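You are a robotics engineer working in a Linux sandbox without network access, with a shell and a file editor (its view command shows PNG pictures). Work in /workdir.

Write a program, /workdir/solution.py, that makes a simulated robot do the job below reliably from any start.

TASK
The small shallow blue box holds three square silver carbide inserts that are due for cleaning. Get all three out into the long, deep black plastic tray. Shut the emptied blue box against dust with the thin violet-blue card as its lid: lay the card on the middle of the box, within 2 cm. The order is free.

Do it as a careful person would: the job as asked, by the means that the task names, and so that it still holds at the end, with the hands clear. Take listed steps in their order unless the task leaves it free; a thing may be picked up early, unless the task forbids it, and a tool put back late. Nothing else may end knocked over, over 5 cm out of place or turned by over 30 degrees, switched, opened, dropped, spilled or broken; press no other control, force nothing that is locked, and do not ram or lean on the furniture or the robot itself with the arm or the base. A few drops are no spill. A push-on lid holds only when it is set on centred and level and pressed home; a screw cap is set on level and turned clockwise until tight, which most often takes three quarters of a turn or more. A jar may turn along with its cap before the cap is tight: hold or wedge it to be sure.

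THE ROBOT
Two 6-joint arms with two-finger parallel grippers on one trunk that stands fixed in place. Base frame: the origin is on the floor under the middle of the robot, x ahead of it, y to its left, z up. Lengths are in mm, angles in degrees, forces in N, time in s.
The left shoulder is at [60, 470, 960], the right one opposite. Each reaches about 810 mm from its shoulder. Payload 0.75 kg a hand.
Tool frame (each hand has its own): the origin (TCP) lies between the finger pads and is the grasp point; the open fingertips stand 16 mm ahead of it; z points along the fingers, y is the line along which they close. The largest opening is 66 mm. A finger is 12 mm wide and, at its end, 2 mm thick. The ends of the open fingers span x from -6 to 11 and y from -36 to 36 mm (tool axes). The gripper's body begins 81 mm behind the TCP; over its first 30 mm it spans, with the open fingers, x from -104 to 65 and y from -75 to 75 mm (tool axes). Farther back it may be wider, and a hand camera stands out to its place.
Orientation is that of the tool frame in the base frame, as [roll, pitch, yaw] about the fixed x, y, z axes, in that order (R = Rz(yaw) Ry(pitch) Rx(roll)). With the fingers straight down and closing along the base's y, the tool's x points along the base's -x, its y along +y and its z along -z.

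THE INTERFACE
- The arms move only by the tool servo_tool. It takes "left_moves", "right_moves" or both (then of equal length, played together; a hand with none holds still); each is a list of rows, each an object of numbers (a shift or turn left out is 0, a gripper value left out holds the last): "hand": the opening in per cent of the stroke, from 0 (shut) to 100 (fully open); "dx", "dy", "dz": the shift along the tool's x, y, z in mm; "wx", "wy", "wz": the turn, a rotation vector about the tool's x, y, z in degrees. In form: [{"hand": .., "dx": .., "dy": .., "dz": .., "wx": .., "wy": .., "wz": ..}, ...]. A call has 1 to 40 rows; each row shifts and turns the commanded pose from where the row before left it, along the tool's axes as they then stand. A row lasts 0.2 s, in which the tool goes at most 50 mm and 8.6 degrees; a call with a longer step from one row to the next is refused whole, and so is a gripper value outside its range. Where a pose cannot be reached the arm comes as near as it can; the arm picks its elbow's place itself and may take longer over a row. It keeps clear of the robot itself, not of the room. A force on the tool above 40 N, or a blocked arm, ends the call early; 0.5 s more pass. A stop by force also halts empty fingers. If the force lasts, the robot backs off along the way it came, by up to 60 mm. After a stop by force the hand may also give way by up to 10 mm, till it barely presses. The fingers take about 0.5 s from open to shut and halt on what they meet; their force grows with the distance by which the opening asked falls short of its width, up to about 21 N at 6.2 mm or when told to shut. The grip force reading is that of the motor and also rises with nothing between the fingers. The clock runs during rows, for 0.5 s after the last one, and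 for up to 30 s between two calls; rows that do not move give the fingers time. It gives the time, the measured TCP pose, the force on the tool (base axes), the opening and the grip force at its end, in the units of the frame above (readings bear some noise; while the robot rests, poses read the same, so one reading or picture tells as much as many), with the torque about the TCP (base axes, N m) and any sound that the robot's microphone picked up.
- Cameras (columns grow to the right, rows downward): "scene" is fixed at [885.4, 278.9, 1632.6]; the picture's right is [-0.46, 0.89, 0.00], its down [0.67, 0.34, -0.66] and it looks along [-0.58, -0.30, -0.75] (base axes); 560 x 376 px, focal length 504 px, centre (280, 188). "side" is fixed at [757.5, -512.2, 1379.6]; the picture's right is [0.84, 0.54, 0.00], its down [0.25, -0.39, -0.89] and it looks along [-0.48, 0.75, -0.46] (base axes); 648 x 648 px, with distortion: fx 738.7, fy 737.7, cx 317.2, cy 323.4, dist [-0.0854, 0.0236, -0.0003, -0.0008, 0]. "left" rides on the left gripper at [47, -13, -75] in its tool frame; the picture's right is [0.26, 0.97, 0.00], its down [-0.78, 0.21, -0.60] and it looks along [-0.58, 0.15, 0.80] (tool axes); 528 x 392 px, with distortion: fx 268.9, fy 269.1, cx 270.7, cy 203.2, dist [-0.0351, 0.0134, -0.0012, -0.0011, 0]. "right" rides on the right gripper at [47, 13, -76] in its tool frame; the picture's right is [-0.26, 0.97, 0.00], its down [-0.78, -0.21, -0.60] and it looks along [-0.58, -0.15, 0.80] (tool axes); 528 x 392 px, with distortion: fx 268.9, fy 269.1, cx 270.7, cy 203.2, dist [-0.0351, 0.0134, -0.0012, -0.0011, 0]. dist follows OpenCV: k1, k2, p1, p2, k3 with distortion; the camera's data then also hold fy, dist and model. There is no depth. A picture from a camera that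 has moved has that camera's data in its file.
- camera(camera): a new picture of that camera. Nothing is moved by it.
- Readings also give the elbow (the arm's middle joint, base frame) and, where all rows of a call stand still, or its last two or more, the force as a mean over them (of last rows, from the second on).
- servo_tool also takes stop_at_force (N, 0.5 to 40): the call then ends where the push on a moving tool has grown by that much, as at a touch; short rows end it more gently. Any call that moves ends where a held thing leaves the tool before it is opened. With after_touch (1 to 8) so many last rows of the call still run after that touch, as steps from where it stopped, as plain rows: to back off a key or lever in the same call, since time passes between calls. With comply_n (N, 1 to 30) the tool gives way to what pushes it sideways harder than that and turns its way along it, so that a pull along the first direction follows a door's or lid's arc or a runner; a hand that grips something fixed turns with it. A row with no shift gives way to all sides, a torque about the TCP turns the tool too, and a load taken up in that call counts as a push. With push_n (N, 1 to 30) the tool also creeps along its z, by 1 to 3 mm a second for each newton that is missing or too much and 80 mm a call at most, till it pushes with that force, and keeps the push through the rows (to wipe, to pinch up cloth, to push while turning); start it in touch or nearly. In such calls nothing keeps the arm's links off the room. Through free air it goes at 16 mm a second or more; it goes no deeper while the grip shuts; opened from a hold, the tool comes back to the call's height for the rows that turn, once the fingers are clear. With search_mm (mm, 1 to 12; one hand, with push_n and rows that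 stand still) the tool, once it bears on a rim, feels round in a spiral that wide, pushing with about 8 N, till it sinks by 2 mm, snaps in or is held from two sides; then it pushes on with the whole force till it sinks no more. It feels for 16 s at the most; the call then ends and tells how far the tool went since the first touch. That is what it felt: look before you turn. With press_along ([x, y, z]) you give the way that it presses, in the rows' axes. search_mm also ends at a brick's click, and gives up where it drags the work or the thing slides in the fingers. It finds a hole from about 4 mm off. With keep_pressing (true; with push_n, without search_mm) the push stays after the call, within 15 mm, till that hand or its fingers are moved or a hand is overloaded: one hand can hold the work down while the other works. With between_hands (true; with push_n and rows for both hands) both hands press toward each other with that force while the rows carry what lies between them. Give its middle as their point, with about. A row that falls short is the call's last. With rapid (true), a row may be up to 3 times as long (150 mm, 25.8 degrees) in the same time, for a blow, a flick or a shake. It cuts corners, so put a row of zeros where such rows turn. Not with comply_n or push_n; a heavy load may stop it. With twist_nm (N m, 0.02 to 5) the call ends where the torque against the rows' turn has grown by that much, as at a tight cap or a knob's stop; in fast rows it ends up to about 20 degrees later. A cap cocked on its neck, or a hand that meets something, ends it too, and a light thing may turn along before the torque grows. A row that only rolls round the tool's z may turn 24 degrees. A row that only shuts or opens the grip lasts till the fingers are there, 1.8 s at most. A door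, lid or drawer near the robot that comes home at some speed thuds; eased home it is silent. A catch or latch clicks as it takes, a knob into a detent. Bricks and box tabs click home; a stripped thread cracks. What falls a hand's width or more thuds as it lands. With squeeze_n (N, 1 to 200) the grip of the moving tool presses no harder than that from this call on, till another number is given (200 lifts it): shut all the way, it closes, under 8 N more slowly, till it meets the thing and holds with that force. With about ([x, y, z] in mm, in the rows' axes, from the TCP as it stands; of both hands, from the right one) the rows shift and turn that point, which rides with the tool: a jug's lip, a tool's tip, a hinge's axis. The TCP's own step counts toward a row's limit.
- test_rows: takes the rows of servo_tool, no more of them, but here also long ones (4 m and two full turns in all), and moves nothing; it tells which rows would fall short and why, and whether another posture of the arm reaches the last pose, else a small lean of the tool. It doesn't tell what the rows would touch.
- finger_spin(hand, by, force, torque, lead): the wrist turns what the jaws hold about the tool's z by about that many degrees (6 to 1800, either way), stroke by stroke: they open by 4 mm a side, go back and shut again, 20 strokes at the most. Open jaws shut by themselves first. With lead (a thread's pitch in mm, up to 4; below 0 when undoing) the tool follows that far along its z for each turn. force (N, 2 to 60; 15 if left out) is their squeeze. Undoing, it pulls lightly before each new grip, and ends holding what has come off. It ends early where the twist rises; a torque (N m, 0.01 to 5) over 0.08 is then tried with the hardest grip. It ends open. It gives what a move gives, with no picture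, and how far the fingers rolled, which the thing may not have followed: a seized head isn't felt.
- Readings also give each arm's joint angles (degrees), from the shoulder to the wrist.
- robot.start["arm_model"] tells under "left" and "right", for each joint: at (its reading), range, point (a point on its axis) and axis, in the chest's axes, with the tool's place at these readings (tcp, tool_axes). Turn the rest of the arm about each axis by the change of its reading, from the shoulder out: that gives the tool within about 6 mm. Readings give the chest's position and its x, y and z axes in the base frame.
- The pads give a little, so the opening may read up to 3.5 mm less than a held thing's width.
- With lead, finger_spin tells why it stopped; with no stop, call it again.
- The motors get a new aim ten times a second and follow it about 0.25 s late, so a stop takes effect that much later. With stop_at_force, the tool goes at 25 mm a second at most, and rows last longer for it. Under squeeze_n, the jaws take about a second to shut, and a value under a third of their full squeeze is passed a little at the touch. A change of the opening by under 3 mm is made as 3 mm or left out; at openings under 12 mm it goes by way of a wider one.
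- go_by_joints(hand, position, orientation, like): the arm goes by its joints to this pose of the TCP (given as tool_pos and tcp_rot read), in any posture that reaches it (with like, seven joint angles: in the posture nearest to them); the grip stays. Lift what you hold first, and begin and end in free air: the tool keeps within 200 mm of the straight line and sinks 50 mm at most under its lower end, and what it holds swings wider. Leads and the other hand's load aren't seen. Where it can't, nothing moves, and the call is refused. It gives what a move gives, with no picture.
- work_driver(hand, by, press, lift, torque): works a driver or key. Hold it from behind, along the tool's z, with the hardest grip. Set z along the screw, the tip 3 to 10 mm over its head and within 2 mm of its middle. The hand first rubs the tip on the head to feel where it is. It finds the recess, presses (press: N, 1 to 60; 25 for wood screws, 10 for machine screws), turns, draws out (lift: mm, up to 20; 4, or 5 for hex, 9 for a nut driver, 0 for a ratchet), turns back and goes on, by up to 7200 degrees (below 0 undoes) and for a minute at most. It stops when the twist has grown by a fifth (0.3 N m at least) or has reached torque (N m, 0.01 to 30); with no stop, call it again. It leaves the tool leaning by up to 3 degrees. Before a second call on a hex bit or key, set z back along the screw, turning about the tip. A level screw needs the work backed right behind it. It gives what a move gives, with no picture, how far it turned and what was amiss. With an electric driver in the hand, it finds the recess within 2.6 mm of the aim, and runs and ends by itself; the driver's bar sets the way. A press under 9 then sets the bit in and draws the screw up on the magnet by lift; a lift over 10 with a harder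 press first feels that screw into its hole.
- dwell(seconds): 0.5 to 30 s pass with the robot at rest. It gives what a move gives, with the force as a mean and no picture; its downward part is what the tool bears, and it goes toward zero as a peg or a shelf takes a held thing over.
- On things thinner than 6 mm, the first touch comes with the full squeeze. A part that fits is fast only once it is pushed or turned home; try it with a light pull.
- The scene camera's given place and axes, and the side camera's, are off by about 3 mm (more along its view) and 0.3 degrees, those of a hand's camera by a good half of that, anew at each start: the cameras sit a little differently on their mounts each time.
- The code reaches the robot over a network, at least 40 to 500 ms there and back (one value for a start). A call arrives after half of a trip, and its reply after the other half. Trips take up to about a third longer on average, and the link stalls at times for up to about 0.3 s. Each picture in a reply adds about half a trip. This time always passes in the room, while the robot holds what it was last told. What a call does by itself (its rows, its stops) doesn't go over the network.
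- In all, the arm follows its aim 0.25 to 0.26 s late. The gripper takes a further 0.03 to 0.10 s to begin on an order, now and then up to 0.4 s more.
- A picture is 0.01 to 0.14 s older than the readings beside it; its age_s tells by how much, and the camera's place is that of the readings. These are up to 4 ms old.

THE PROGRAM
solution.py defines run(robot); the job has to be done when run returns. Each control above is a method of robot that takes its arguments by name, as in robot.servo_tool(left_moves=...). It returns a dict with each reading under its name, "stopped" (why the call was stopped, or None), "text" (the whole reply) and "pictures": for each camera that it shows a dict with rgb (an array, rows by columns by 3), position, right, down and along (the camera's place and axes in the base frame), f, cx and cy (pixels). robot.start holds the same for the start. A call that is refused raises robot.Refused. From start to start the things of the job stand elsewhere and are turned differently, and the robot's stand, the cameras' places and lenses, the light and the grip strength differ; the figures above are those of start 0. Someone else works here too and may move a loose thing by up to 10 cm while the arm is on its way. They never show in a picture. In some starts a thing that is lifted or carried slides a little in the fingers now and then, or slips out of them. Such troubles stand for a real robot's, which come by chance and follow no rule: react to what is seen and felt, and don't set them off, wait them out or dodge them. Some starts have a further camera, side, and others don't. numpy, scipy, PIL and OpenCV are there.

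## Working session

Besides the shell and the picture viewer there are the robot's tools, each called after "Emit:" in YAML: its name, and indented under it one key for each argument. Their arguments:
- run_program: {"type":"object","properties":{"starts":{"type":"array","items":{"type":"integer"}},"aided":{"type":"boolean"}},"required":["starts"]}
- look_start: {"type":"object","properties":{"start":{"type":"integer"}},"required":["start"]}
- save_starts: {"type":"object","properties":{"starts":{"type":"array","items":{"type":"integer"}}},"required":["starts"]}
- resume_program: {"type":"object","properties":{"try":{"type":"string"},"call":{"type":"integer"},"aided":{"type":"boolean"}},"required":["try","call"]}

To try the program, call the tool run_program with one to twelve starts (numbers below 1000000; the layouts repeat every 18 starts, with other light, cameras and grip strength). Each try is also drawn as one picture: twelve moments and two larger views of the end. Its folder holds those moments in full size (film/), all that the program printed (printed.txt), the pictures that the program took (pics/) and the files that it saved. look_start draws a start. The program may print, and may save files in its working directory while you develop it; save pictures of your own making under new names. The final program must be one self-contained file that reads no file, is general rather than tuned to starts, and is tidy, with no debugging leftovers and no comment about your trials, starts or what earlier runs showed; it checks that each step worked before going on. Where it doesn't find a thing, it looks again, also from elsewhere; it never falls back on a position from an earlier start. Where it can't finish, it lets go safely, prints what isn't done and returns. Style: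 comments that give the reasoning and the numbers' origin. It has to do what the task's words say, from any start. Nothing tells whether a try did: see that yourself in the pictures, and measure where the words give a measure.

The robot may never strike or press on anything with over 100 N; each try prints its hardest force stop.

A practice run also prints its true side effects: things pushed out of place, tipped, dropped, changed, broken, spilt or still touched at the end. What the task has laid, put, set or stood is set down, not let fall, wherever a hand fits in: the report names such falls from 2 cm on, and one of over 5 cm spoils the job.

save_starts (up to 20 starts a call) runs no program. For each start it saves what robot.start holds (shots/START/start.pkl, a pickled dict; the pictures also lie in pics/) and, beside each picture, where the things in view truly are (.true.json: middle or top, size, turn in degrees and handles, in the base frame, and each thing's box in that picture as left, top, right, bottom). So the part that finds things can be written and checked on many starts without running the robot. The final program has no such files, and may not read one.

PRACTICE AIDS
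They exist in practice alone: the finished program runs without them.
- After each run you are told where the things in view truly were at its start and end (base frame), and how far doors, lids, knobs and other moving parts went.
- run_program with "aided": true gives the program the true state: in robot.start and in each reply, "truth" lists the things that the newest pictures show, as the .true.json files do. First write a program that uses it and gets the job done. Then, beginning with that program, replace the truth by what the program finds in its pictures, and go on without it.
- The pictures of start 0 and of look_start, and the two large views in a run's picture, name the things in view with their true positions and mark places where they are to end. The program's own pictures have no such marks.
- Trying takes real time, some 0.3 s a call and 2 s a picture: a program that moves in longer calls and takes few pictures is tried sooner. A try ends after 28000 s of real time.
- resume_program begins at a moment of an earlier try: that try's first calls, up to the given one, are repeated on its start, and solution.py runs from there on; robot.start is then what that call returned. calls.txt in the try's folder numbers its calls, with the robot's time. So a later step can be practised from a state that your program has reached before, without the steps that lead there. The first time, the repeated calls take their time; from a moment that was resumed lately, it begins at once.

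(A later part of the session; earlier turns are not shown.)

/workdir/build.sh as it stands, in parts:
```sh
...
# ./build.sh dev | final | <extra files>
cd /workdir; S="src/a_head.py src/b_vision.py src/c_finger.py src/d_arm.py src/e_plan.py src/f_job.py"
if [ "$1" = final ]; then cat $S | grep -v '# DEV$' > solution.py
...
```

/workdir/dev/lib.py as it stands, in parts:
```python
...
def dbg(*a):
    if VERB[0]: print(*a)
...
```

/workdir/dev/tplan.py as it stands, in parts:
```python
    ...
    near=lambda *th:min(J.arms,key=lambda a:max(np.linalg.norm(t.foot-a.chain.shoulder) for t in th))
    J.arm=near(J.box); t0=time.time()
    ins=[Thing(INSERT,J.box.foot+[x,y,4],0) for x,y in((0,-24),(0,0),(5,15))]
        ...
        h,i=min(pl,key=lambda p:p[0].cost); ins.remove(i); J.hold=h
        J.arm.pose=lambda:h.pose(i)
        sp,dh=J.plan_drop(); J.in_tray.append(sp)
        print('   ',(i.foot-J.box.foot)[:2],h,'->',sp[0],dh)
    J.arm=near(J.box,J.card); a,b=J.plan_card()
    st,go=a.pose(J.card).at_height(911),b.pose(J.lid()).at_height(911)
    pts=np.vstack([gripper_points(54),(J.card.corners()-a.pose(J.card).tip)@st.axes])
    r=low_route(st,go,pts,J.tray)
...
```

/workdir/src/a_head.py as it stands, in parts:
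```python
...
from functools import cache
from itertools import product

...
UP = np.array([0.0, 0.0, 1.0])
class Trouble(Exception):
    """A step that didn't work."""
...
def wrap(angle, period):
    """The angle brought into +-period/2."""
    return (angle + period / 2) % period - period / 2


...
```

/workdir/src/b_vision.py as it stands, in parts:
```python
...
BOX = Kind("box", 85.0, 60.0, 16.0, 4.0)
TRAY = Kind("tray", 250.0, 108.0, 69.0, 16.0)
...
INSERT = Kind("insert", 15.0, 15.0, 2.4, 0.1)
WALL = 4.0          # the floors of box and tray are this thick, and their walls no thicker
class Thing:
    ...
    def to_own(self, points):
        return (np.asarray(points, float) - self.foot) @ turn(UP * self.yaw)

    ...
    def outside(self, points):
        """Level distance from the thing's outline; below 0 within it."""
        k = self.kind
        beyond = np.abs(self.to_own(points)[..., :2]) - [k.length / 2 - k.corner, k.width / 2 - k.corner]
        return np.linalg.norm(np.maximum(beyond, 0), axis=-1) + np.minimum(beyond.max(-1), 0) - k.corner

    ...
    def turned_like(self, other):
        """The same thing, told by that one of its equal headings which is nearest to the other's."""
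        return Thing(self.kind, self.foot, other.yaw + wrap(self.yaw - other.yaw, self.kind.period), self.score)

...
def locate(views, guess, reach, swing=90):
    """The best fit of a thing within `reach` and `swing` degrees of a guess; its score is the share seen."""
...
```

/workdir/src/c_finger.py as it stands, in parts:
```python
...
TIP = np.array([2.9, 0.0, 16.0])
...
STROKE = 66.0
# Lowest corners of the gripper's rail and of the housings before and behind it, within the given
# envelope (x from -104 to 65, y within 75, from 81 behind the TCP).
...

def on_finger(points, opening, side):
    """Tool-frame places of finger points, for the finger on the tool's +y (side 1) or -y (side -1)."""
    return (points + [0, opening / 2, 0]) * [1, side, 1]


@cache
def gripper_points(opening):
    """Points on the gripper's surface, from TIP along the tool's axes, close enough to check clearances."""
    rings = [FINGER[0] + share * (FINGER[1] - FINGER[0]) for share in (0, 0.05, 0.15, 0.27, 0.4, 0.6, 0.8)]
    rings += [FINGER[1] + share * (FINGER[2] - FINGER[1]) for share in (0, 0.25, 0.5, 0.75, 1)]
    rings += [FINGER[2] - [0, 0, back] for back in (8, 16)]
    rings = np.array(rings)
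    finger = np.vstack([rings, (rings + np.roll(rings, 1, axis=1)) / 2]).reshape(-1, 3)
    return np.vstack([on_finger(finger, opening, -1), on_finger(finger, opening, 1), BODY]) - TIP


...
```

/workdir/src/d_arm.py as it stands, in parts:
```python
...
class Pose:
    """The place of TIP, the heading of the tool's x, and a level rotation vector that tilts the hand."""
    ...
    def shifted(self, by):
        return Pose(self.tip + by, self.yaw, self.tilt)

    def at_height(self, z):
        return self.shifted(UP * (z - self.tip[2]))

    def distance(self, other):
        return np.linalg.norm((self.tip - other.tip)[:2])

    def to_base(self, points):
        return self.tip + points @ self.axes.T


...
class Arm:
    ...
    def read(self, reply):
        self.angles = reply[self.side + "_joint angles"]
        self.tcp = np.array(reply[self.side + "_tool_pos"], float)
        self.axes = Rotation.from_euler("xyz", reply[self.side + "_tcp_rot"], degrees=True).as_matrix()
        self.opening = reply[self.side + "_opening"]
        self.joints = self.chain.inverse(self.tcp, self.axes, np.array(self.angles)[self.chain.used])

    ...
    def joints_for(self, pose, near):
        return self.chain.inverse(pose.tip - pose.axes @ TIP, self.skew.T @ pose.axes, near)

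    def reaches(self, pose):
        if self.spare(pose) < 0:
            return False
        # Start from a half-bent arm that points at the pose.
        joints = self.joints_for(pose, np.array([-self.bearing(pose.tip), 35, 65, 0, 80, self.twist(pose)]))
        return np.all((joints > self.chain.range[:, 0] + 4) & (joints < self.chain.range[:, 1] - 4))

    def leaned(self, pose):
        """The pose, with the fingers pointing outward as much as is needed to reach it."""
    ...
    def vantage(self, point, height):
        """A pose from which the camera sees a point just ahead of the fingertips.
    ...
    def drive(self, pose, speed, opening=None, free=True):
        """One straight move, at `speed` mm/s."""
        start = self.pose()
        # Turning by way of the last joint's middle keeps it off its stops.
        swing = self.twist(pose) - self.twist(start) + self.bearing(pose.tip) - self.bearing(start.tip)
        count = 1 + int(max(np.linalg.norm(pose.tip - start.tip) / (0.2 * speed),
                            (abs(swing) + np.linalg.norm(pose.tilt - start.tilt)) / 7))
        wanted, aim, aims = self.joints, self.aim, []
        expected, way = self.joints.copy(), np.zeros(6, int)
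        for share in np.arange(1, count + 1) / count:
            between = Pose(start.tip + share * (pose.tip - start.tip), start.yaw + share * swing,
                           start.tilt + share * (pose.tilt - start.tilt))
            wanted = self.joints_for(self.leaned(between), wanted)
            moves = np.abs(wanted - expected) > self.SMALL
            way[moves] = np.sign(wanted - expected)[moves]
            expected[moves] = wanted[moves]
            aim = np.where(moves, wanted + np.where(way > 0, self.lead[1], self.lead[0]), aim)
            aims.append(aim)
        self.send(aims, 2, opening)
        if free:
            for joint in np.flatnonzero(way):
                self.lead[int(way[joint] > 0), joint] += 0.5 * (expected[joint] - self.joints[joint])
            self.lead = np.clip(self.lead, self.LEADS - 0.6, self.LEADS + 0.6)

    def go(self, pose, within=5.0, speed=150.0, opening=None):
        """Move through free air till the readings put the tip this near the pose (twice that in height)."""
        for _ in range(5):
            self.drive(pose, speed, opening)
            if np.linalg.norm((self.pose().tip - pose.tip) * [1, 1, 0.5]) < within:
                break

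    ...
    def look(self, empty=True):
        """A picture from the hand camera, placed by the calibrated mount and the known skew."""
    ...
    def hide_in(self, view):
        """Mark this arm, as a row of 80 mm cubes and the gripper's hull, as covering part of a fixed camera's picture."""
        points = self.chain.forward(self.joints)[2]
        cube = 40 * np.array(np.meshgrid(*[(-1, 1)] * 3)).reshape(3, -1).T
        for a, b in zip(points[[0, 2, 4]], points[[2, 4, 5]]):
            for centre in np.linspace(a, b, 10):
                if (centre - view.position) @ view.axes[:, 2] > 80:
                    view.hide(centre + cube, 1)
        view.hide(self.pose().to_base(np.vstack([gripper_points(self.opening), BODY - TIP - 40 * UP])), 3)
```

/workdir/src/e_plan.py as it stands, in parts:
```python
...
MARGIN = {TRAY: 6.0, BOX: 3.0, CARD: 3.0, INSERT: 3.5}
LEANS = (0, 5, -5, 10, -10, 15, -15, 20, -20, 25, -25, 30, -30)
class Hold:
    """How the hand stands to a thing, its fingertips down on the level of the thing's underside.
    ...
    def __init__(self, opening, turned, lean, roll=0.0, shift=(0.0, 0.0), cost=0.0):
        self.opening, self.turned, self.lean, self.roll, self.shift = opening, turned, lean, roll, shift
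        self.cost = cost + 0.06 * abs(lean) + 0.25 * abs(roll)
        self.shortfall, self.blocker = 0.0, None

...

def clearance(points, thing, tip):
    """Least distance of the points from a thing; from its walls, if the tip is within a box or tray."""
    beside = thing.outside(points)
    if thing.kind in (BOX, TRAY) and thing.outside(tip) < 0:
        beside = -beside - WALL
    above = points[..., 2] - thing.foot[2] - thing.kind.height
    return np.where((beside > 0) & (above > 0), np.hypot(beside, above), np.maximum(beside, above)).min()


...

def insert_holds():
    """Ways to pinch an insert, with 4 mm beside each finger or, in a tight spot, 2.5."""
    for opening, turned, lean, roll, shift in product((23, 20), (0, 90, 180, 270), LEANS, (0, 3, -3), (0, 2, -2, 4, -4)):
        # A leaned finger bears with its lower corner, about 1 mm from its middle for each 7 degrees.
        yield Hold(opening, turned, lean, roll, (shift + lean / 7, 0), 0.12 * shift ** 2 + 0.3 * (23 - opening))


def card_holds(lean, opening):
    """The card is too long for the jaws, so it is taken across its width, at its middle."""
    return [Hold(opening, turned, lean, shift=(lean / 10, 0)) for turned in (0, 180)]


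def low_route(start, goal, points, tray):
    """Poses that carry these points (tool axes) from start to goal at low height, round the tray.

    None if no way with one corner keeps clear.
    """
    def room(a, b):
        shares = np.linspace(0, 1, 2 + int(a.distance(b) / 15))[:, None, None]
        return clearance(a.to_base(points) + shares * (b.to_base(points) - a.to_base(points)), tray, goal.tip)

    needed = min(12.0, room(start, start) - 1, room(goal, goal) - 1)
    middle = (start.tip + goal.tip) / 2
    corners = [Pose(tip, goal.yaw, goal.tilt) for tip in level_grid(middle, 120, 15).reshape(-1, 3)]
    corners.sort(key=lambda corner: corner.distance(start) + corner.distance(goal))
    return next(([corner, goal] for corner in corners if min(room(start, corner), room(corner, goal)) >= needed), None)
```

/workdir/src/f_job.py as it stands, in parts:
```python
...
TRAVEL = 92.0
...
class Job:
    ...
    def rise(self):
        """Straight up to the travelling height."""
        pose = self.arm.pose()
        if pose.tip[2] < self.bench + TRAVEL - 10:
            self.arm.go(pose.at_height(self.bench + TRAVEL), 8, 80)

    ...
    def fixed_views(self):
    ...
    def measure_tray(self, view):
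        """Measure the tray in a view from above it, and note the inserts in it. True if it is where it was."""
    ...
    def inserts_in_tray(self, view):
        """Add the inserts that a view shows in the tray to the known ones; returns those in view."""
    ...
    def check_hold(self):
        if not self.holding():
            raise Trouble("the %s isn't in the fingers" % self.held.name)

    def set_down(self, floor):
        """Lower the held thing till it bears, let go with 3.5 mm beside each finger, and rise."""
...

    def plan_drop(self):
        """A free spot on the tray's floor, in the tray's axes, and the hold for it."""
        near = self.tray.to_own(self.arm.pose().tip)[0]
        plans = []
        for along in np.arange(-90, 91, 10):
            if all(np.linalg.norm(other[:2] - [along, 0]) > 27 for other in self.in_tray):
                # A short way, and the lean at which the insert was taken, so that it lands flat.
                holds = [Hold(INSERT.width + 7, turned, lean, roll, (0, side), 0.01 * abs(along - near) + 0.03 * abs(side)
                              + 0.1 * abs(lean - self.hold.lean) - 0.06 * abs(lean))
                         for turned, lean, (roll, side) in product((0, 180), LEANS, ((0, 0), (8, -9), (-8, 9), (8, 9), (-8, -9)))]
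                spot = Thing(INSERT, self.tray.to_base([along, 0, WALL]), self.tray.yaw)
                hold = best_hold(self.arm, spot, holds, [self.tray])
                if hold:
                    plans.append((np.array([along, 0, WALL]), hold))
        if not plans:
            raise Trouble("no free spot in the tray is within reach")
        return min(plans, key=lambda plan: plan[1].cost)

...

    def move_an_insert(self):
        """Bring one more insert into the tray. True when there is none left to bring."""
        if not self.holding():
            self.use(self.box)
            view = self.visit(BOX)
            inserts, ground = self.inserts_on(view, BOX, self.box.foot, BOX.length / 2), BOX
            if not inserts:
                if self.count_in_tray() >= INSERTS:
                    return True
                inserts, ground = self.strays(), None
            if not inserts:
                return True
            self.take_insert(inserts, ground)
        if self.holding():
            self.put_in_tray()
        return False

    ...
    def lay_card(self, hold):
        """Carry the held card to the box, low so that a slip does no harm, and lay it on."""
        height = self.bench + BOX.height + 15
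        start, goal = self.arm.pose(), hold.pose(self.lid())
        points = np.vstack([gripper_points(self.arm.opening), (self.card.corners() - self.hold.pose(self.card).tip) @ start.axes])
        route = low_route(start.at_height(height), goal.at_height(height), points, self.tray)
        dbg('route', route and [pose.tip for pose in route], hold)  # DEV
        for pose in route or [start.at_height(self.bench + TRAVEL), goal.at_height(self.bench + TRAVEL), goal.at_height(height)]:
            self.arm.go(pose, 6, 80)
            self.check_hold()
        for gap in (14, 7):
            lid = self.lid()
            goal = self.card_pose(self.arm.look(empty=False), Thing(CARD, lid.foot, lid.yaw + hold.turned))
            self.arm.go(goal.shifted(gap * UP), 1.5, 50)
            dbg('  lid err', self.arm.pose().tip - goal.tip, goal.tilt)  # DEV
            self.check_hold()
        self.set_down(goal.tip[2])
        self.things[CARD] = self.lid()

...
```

```bash
cd /workdir && python3 - <<'E'
s=open('src/c_finger.py').read()
a=s.index('# Lowest corners of the gripper'); b=s.index('def on_finger')
s=s[:a]+'''# The undersides of the gripper's rail, its middle, the camera and the housing opposite, within the
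# given envelope (x from -104 to 65, y within 75): x from, x to, half width, z.
BODY_PARTS = ((-25, 25, 75, -78), (-30, 30, 50, -78), (40, 65, 25, -70), (-104, -30, 22, -81))
BODY = np.vstack([np.linspace(a, b, 2 + int(np.abs(np.subtract(a, b)).max() / 6))
                  for low, high, half, z in BODY_PARTS
                  for a, b in pairwise([(low, half, z), (high, half, z), (high, -half, z), (low, -half, z), (low, half, z)])]) - TIP


'''+s[b:]
s=s.replace("def gripper_points(opening):\n    \"\"\"Points on the gripper's surface, from TIP","def finger_points(opening):\n    \"\"\"Points on the fingers' surface, from TIP")
s=s.replace("on_finger(finger, opening, 1), BODY]) - TIP","on_finger(finger, opening, 1)]) - TIP")
open('src/c_finger.py','w').write(s)
s=open('src/a_head.py').read()
s=s.replace("import product","import pairwise, product")
open('src/a_head.py','w').write(s)
s=open('src/d_arm.py').read()
s=s.replace("np.vstack([gripper_points(self.opening), BODY - TIP - 40 * UP])","np.vstack([finger_points(self.opening), BODY, BODY - 40 * UP])")
open('src/d_arm.py','w').write(s)

s=open('src/e_plan.py').read()
s=s.replace("cost + 0.06 * abs(lean) + 0.25 * abs(roll)","cost + 0.003 * lean ** 2")
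a=s.index('def clearance('); b=s.index('def insert_holds')
s=s[:a]+'''def clearance(pose, points, thing, walls_only=False):
    """Least distance from a thing to points that ride with the hand.

    Fingers that reach into the box or the tray must stay within its walls. The gripper's body may
    stand out over them, and there only the walls themselves count.
    """
    points = pose.to_base(points)
    beside = thing.outside(points)
    if thing.kind in (BOX, TRAY) and thing.outside(pose.tip) < 0:
        beside = np.maximum(beside, -beside - WALL) if walls_only else -beside - WALL
    above = points[:, 2] - thing.foot[2] - thing.kind.height
    return np.where((beside > 0) & (above > 0), np.hypot(beside, above), np.maximum(beside, above)).min()


def best_hold(arm, thing, holds, obstacles):
    """The cheapest hold that the arm reaches, a millimetre of missing room costing 1. None if it reaches none."""
    best, twist = None, arm.twist(arm.pose())
    for hold in sorted(holds, key=lambda hold: hold.cost):
        if best and hold.cost > best.cost:
            break
        pose = hold.pose(thing)
        spare = arm.spare(pose.shifted(10 * UP))
        # A nearly straight elbow is hard to steer, and a long turn of the wrist is a detour.
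        hold.cost += 0.06 * max(30 - spare, 0) + 0.01 * abs(arm.twist(pose) - twist)
        if spare < 0 or (best and hold.cost > best.cost):
            continue
        for other in obstacles:
            missing = MARGIN[other.kind] - clearance(pose, finger_points(hold.opening), other)
            if other.kind is TRAY:
                missing = max(missing, MARGIN[TRAY] - clearance(pose, BODY, other, walls_only=True))
            hold.cost += max(missing, 0)
            if missing > hold.shortfall:
                hold.shortfall, hold.blocker = missing, other
        if (not best or hold.cost < best.cost) and arm.reaches(pose):
            best = hold
    return best


'''+s[b:]
s=s.replace("0.12 * shift ** 2 + 0.3 * (23 - opening))","0.12 * shift ** 2 + 0.3 * (23 - opening) + 0.3 * abs(roll))")
s=s.replace('''def card_holds(''','''def drop_holds(taken, here, lean_now):
    """Ways to reach the tray's floor, at least 22 mm from the `taken` places along it and not far from `here`.

    For more reach the hand may also roll, about where it passes the rim.
    """
    for along, turned, lean, roll, side in product(range(-96, 97, 8), (0, 180), LEANS, (0, 7, -7, 14, -14, 20, -20), (0, 5, -5)):
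        if all(abs(along - place) > 22 for place in taken):
            shift = (along if turned == 0 else -along, side - (TRAY.height - WALL) * np.tan(np.radians(roll)))
            # At the lean at which it was taken, the insert lands flat.
            cost = 0.008 * abs(along - here) + 0.05 * abs(side) + 0.04 * abs(lean - lean_now) + 0.008 * roll ** 2
            yield Hold(INSERT.width + 7, turned, lean, roll, shift, cost)


def card_holds(''')
a=s.index('    def room(a, b):'); b=s.index('    needed = ')
s=s[:a]+'''    def room(a, b):
        shares = np.linspace(0, 1, 2 + int(a.distance(b) / 15))
        return min(clearance(a.toward(b, share), points, tray) for share in shares)

'''+s[b:]
open('src/e_plan.py','w').write(s)

s=open('src/d_arm.py').read()
s=s.replace('''    def distance(self, other):
        return np.linalg.norm((self.tip''','''    def toward(self, other, share, swing=None):
        """The pose this share of the way to another, turning by `swing` or else the shorter way."""
        swing = wrap(other.yaw - self.yaw, 360) if swing is None else swing
        return Pose(self.tip + share * (other.tip - self.tip), self.yaw + share * swing,
                    self.tilt + share * (other.tilt - self.tilt))

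    def distance(self, other):
        return np.linalg.norm((self.tip''')
a=s.index('            between = Pose('); b=s.index('            moves = np.abs')
s=s[:a]+"            wanted = self.joints_for(self.leaned(start.toward(pose, share, swing)), wanted)\n"+s[b:]
open('src/d_arm.py','w').write(s)

s=open('src/f_job.py').read()
a=s.index('    def plan_drop('); b=s.index('    def move_an_insert(')
s=s[:a]+'''    def tray_floor(self):
        return self.tray.shifted(WALL * UP)

    def put_in_tray(self):
        """Set the held insert down on a free spot of the tray's floor."""
        self.rise()
        for _ in range(4):
            holds = drop_holds([place[0] for place in self.in_tray], self.tray.to_own(self.arm.pose().tip)[0], self.hold.lean)
            hold = best_hold(self.arm, self.tray_floor(), holds, [self.tray])
            dbg('drop', hold, hold and hold.pose(self.tray_floor()).tip)  # DEV
            if hold is None or hold.shortfall > MARGIN[TRAY]:
                raise Trouble("no free spot in the tray is within reach")
            self.arm.go(hold.pose(self.tray).at_height(self.bench + TRAVEL), 4, 100)
            self.check_hold()
            view = self.arm.look(empty=False)
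            if self.measure_tray(view):
                spot = hold.pose(self.tray_floor())
                if all(np.linalg.norm(insert.foot - spot.tip) > 19 for insert in self.inserts_in_tray(view)):
                    break
            else:
                self.things[TRAY] = locate([view] + self.fixed_views(), self.tray, 140).turned_like(self.tray)
        else:
            raise Trouble("the tray isn't under the hand")
        for height in (TRAVEL - 10, 40, 10):
            if height < 50 or self.arm.pose().distance(spot) > 3:
                self.arm.go(spot.shifted(height * UP), 3, 70)
        self.check_hold()
        self.set_down(spot.tip[2])
        if not any(np.linalg.norm(insert.foot - spot.tip) < 16 for insert in self.inserts_in_tray(self.arm.look())):
            raise Trouble("the insert doesn't show where it was set down")

'''+s[b:]
s=s.replace("np.vstack([gripper_points(self.arm.opening), (self.card","np.vstack([finger_points(self.arm.opening), BODY, (self.card")
open('src/f_job.py','w').write(s)

s=open('dev/tplan.py').read()
s=s.replace("J.arm=near(J.box); t0","J.arm=near(J.box); J.arm.pose=lambda:J.arm.vantage(J.box.foot,100); t0")
s=s.replace("""        J.arm.pose=lambda:h.pose(i)
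        sp,dh=J.plan_drop(); J.in_tray.append(sp)
""","""        dh=best_hold(J.arm,J.tray_floor(),drop_holds([p[0] for p in J.in_tray],J.tray.to_own(i.foot)[0],h.lean),[J.tray]); sp=J.tray.to_own(dh.pose(J.tray).tip); J.in_tray.append(sp)
""")
s=s.replace("J.arm=near(J.box,J.card); a,b","J.arm=near(J.box,J.card); J.arm.pose=lambda:J.arm.vantage(J.box.foot,100); a,b")
s=s.replace("gripper_points(54),","finger_points(54),BODY,").replace("'->',sp[0]","'->'")
open('dev/tplan.py','w').write(s)
E
python3 dev/tplan.py | sed 's/hold(op//g; s/shift//g' | cut -c1-210
```

```text
0 left
    [0. 0.]  23 turn 270 lean 15 roll 0  [2.1 0. ] cost 0.7 short 0.0 insert) ->  22 turn 180 lean 20 roll 7  [-56.  -8.] cost 4.1 short 0.0 None)
    [ 5. 15.]  23 turn 270 lean 10 roll 0  [1.4 0. ] cost 1.2 short 0.6 box) ->  22 turn 180 lean 0 roll 20  [-80.  -18.7] cost 6.2 short 0.0 None)
    [  0. -24.]  23 turn 270 lean 20 roll 0  [2.9 0. ] cost 1.3 short 0.0 None) ->  22 turn 180 lean 20 roll 14  [-32.  -16.2] cost 9.3 short 4.3 tray)
    card left  64 turn 0 lean 15 roll 0  [1.5 0. ] cost 0.9 short 0.0 None)  61 turn 0 lean 15 roll 0  [1.5 0. ] cost 0.7 short 0.0 None) [528. 228.] [array([439. , 202.5]), array([440. ,  28.5])] 2.0s
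1 left
    [  0. -24.]  23 turn 270 lean 0 roll 0  [0. 0.] cost 0.0 short 0.0 None) ->  22 turn 180 lean 0 roll 0  [-80.   0.] cost 1.0 short 0.0 None)
    [0. 0.]  23 turn 270 lean 0 roll 0  [2. 0.] cost 0.5 short 0.0 None) ->  22 turn 180 lean 5 roll 0  [-56.   0.] cost 0.9 short 0.0 None)
    [ 5. 15.]  23 turn 270 lean 0 roll 0  [0. 0.] cost 0.6 short 0.6 box) ->  22 turn 180 lean 5 roll 7  [-32.  -8.] cost 1.1 short 0.0 None)
    card left  64 turn 0 lean 0 roll 0  [0. 0.] cost 0.3 short 0.0 None)  61 turn 0 lean 0 roll 0  [0. 0.] cost 0.0 short 0.0 None) [415. 254.] [array([347.5, 187. ]), array([340.,  30.])] 0.5s
2 right
    [  0. -24.]  23 turn 90 lean 0 roll 0  [0. 0.] cost 0.0 short 0.0 None) ->  22 turn 0 lean 0 roll 0  [-24.   0.] cost 0.1 short 0.0 None)
    [0. 0.]  23 turn 90 lean 0 roll 0  [-2.  0.] cost 0.5 short 0.0 None) ->  22 turn 0 lean 0 roll 0  [0. 0.] cost 0.1 short 0.0 None)
    [ 5. 15.]  23 turn 90 lean 0 roll 0  [0. 0.] cost 0.6 short 0.6 box) ->  22 turn 0 lean 0 roll 0  [24.  0.] cost 0.2 short 0.0 None)
    card right  64 turn 180 lean 0 roll 0  [0. 0.] cost 0.1 short 0.0 None)  61 turn 180 lean 0 roll 0  [0. 0.] cost 0.0 short 0.0 None) [249.  -2.] [array([269.5, -61. ]), array([ 290., -120.])] 0.5s
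3 right
    [  0. -24.]  23 turn 90 lean 0 roll 0  [0. 0.] cost 0.0 short 0.0 None) ->  22 turn 0 lean -15 roll 7  [72. -8.] cost 4.1 short 0.0 None)
    [0. 0.]  23 turn 90 lean 5 roll 0  [-1.3  0. ] cost 0.6 short 0.0 None) ->  22 turn 0 lean -10 roll 7  [48. -8.] cost 5.3 short 0.0 None)
    [ 5. 15.]  23 turn 90 lean 10 roll 0  [1.4 0. ] cost 1.0 short 0.6 box) ->  22 turn 0 lean 5 roll 14  [ 96.  -16.2] cost 5.9 short 0.0 None)
    card left  64 turn 0 lean 15 roll 0  [1.5 0. ] cost 0.9 short 0.0 None)  61 turn 0 lean 15 roll 0  [1.5 0. ] cost 1.0 short 0.0 None) [455. 177.] [array([407.5, 122. ]), array([390. , -21.5])] 2.5s
4 left
    [  0. -24.]  23 turn 270 lean 0 roll 0  [0. 0.] cost 0.0 short 0.0 None) ->  22 turn 0 lean 0 roll 0  [40.  0.] cost 0.9 short 0.0 None)
    [0. 0.]  23 turn 270 lean 0 roll 0  [2. 0.] cost 0.5 short 0.0 None) ->  22 turn 0 lean 0 roll 0  [16.  0.] cost 0.9 short 0.0 None)
    [ 5. 15.]  23 turn 270 lean 0 roll 0  [0. 0.] cost 0.6 short 0.6 box) ->  22 turn 0 lean 5 roll 0  [64.  0.] cost 0.8 short 0.0 None)
    card left  64 turn 0 lean 5 roll 0  [0.5 0. ] cost 0.2 short 0.0 None)  61 turn 0 lean 5 roll 0  [0.5 0. ] cost 7.2 short 7.1 tray) [316. 207.] [array([328., 118.]), array([340. ,  29.5])] 0.3s
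5 left
    [0. 0.]  23 turn 270 lean 15 roll 0  [2.1 0. ] cost 0.7 short 0.0 insert) ->  22 turn 0 lean 10 roll 7  [-64.  -8.] cost 2.2 short 0.0 None)
    [ 5. 15.]  23 turn 270 lean 10 roll 0  [1.4 0. ] cost 1.2 short 0.6 box) ->  22 turn 0 lean 15 roll 7  [-40.  -8.] cost 2.3 short 0.0 None)
    [  0. -24.]  23 turn 270 lean 20 roll 0  [2.9 0. ] cost 1.3 short 0.0 None) ->  22 turn 0 lean 15 roll 0  [-16.   0.] cost 3.7 short 0.0 None)
    card left  64 turn 0 lean -15 roll 0  [-1.5  0. ] cost 15.9 short 15.1 tray)  61 turn 180 lean -15 roll 0  [-1.5  0. ] cost 2.8 short 0.0 None) [457. 178.] [array([448.5, 164. ]), array([440. ,  28.5])] 0.8
6 right
    [  0. -24.]  23 turn 90 lean 0 roll 0  [0. 0.] cost 0.0 short 0.0 None) ->  22 turn 0 lean 10 roll -7  [-72.   8.] cost 2.1 short 0.0 None)
    [0. 0.]  23 turn 90 lean 5 roll 0  [-1.3  0. ] cost 0.6 short 0.0 None) ->  22 turn 0 lean 15 roll -7  [-48.   8.] cost 2.6 short 0.0 None)
    [ 5. 15.]  23 turn 90 lean 10 roll 0  [1.4 0. ] cost 1.0 short 0.6 box) ->  22 turn 0 lean 15 roll -7  [-24.   8.] cost 3.2 short 0.0 None)
    card left  64 turn 0 lean 15 roll 0  [1.5 0. ] cost 0.9 short 0.0 None)  61 turn 0 lean 15 roll 0  [1.5 0. ] cost 1.0 short 0.0 None) [515. 173.] [array([392.5, 165. ]), array([390. , -21.5])] 1.3s
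7 right
    [  0. -24.]  23 turn 90 lean 0 roll 0  [0. 0.] cost 0.0 short 0.0 None) ->  22 turn 0 lean 0 roll 0  [-40.   0.] cost 0.3 short 0.0 None)
    [0. 0.]  23 turn 90 lean 0 roll 0  [-2.  0.] cost 0.5 short 0.0 None) ->  22 turn 0 lean 5 roll 0  [-16.   0.] cost 0.5 short 0.0 None)
    [ 5. 15.]  23 turn 90 lean 0 roll 0  [0. 0.] cost 0.6 short 0.6 box) ->  22 turn 0 lean 0 roll 0  [-64.   0.] cost 0.8 short 0.0 None)
    card left  64 turn 0 lean 15 roll 0  [1.5 0. ] cost 0.8 short 0.0 None)  61 turn 0 lean 15 roll 0  [1.5 0. ] cost 1.8 short 0.0 None) [369. 154.] [array([339.5,  -4.5]), array([340. , -71.5])] 0.4s
8 right
    [  0. -24.]  23 turn 90 lean 0 roll 0  [0. 0.] cost 0.0 short 0.0 None) ->  22 turn 180 lean 0 roll 0  [-56.   0.] cost 0.6 short 0.0 None)
    [0. 0.]  23 turn 90 lean 0 roll 0  [-2.  0.] cost 0.5 short 0.0 None) ->  22 turn 180 lean 0 roll 0  [-80.   0.] cost 1.0 short 0.0 None)
    [ 5. 15.]  23 turn 90 lean 5 roll 0  [0.7 0. ] cost 0.7 short 0.6 box) ->  22 turn 180 lean 5 roll 0  [-32.   0.] cost 1.0 short 0.0 None)
    card left  64 turn 0 lean 5 roll 0  [0.5 0. ] cost 0.2 short 0.0 None)  61 turn 0 lean 5 roll 0  [0.5 0. ] cost 8.1 short 7.5 tray) [328. 175.] [array([334.,  77.]), array([340. , -20.5])] 0.4s
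9 left
    [  0. -24.]  23 turn 270 lean 10 roll 0  [1.4 0. ] cost 0.3 short 0.0 None) ->  22 turn 180 lean 10 roll 7  [-72.  -8.] cost 1.7 short 0.0 None)
    [0. 0.]  23 turn 270 lean 5 roll 0  [2.7 0. ] cost 0.6 short 0.0 None) ->  22 turn 180 lean 15 roll 7  [-48.  -8.] cost 2.2 short 0.0 None)
    [ 5. 15.]  23 turn 270 lean 0 roll 0  [0. 0.] cost 0.7 short 0.6 box) ->  22 turn 180 lean 15 roll 7  [-24.  -8.] cost 3.0 short 0.0 None)
    card left  64 turn 0 lean 5 roll 0  [0.5 0. ] cost 0.3 short 0.0 None)  61 turn 0 lean 5 roll 0  [0.5 0. ] cost 0.1 short 0.0 None) [481. 255.] [array([390.5, 187. ]), array([390. ,  29.5])] 0.9s
10 right
    [  0. -24.]  23 turn 90 lean 0 roll 0  [0. 0.] cost 0.0 short 0.0 None) ->  22 turn 0 lean 10 roll -7  [-72.   8.] cost 2.1 short 0.0 None)
    [0. 0.]  23 turn 90 lean 5 roll 0  [-1.3  0. ] cost 0.6 short 0.0 None) ->  22 turn 0 lean 15 roll -7  [-48.   8.] cost 2.6 short 0.0 None)
    [ 5. 15.]  23 turn 90 lean 10 roll 0  [1.4 0. ] cost 1.0 short 0.6 box) ->  22 turn 0 lean 15 roll -7  [-24.   8.] cost 3.2 short 0.0 None)
    card left  64 turn 0 lean 15 roll 0  [1.5 0. ] cost 0.8 short 0.0 None)  61 turn 0 lean 15 roll 0  [1.5 0. ] cost 1.0 short 0.0 None) [382. 107.] [array([386.,  42.]), array([390. , -21.5])] 0.9s
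11 right
    [  0. -24.]  23 turn 90 lean 0 roll 0  [0. 0.] cost 0.0 short 0.0 None) ->  22 turn 0 lean 10 roll -7  [-72.   8.] cost 2.1 short 0.0 None)
    [0. 0.]  23 turn 90 lean 5 roll 0  [-1.3  0. ] cost 0.6 short 0.0 None) ->  22 turn 0 lean 15 roll -7  [-48.   8.] cost 2.6 short 0.0 None)
    [ 5. 15.]  23 turn 90 lean 10 roll 0  [1.4 0. ] cost 1.0 short 0.6 box) ->  22 turn 0 lean 15 roll -7  [-24.   8.] cost 3.2 short 0.0 None)
    card left  64 turn 0 lean 15 roll 0  [1.5 0. ] cost 0.8 short 0.0 None)  61 turn 0 lean 15 roll 0  [1.5 0. ] cost 1.0 short 0.0 None) [355. 151.] [array([372.5,  64. ]), array([390. , -21.5])] 0.9s
12 right
    [  0. -24.]  23 turn 90 lean 0 roll 0  [0. 0.] cost 0.0 short 0.0 None) ->  22 turn 0 lean 0 roll -7  [-72.   8.] cost 1.0 short 0.0 None)
    [0. 0.]  23 turn 90 lean 0 roll 0  [-2.  0.] cost 0.5 short 0.0 None) ->  22 turn 0 lean 5 roll -7  [-48.   8.] cost 1.4 short 0.0 None)
    [ 5. 15.]  23 turn 90 lean 0 roll 0  [0. 0.] cost 0.6 short 0.6 box) ->  22 turn 0 lean 10 roll -7  [-24.   8.] cost 1.9 short 0.0 None)
    card left  64 turn 0 lean 20 roll 0  [2. 0.] cost 1.9 short 0.0 None)  61 turn 0 lean 20 roll 0  [2. 0.] cost 3.0 short 0.0 None) [537. 118.] [array([388.5, 112. ]), array([390., -72.])] 1.1s
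13 left
    [  0. -24.]  23 turn 270 lean 10 roll 0  [1.4 0. ] cost 0.3 short 0.0 None) ->  22 turn 180 lean 10 roll 7  [-64.  -8.] cost 1.8 short 0.0 None)
    [0. 0.]  23 turn 270 lean 5 roll 0  [2.7 0. ] cost 0.6 short 0.0 None) ->  22 turn 180 lean 15 roll 7  [-40.  -8.] cost 2.3 short 0.0 None)
    [ 5. 15.]  23 turn 270 lean 0 roll 0  [0. 0.] cost 0.7 short 0.6 box) ->  22 turn 180 lean -5 roll 7  [-88.  -8.] cost 2.8 short 0.0 None)
    card left  64 turn 0 lean 10 roll 0  [1. 0.] cost 0.4 short 0.0 None)  61 turn 0 lean 10 roll 0  [1. 0.] cost 0.3 short 0.0 None) [399. 181.] [array([394.5, 104.5]), array([390.,  29.])] 0.7s
14 left
    [  0. -24.]  23 turn 270 lean 0 roll 0  [0. 0.] cost 0.0 short 0.0 None) ->  22 turn 180 lean 0 roll 0  [-48.   0.] cost 1.1 short 0.0 None)
    [0. 0.]  23 turn 270 lean 0 roll 0  [2. 0.] cost 0.5 short 0.0 None) ->  22 turn 180 lean 0 roll 0  [-72.   0.] cost 1.0 short 0.0 None)
    [ 5. 15.]  23 turn 270 lean 0 roll 0  [0. 0.] cost 0.6 short 0.6 box) ->  22 turn 180 lean 5 roll 0  [-24.   0.] cost 1.0 short 0.0 None)
    card left  64 turn 0 lean 0 roll 0  [0. 0.] cost 0.2 short 0.0 None)  61 turn 0 lean 0 roll 0  [0. 0.] cost 0.0 short 0.0 None) [303. 252.] [array([336.5,  51. ]), array([340.,  30.])] 0.4s
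15 left
    [  0. -24.]  23 turn 270 lean 10 roll 0  [1.4 0. ] cost 0.3 short 0.0 None) ->  22 turn 180 lean 10 roll 7  [-72.  -8.] cost 1.7 short 0.0 None)
    [0. 0.]  23 turn 270 lean 5 roll 0  [2.7 0. ] cost 0.6 short 0.0 None) ->  22 turn 180 lean 15 roll 7  [-48.  -8.] cost 2.2 short 0.0 None)
    [ 5. 15.]  23 turn 270 lean 0 roll 0  [0. 0.] cost 0.7 short 0.6 box) ->  22 turn 180 lean 15 roll 7  [-24.  -8.] cost 3.0 short 0.0 None)
    card left  64 turn 0 lean 5 roll 0  [0.5 0. ] cost 0.3 short 0.0 None)  61 turn 0 lean 5 roll 0  [0.5 0. ] cost 0.1 short 0.0 None) [521. 232.] [array([395.5, 205.5]), array([390. ,  29.5])] 1.1s
16 right
    [  0. -24.]  23 turn 90 lean 10 roll 0  [1.4 0. ] cost 0.4 short 0.0 None) ->  22 turn 0 lean 15 roll -14  [-64.   16.2] cost 4.4 short 0.0 None)
    [0. 0.]  23 turn 90 lean 10 roll 0  [-0.6  0. ] cost 2.1 short 0.3 insert) ->  22 turn 0 lean 20 roll -14  [-40.   11.2] cost 8.0 short 2.7 tray)
    [ 5. 15.]  23 turn 90 lean 20 roll -3  [2.9 0. ] cost 2.2 short 0.1 box) ->  22 turn 0 lean 0 roll -20  [-88.   18.7] cost 11.2 short 4.2 tray)
    card left  64 turn 0 lean 20 roll 0  [2. 0.] cost 1.4 short 0.0 None)  61 turn 0 lean 20 roll 0  [2. 0.] cost 2.5 short 0.0 None) [553. 179.] [array([451.5, 167.5]), array([440., -22.])] 2.6s
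17 right
    [  0. -24.]  23 turn 90 lean 0 roll 0  [0. 0.] cost 0.0 short 0.0 None) ->  22 turn 180 lean 10 roll -7  [-72.   8.] cost 1.6 short 0.0 None)
    [0. 0.]  23 turn 90 lean 5 roll 0  [-1.3  0. ] cost 0.6 short 0.0 None) ->  22 turn 180 lean 15 roll -7  [-48.   8.] cost 2.0 short 0.0 None)
    [ 5. 15.]  23 turn 90 lean 10 roll -3  [1.4 0. ] cost 1.2 short 0.0 None) ->  22 turn 180 lean 15 roll -7  [-24.   8.] cost 2.6 short 0.0 None)
    card left  64 turn 0 lean 10 roll 0  [1. 0.] cost 0.6 short 0.0 None)  61 turn 0 lean 10 roll 0  [1. 0.] cost 14.5 short 12.9 tray) [515. 198.] [array([377.5, 148. ]), array([390., -21.])] 1.3s
```

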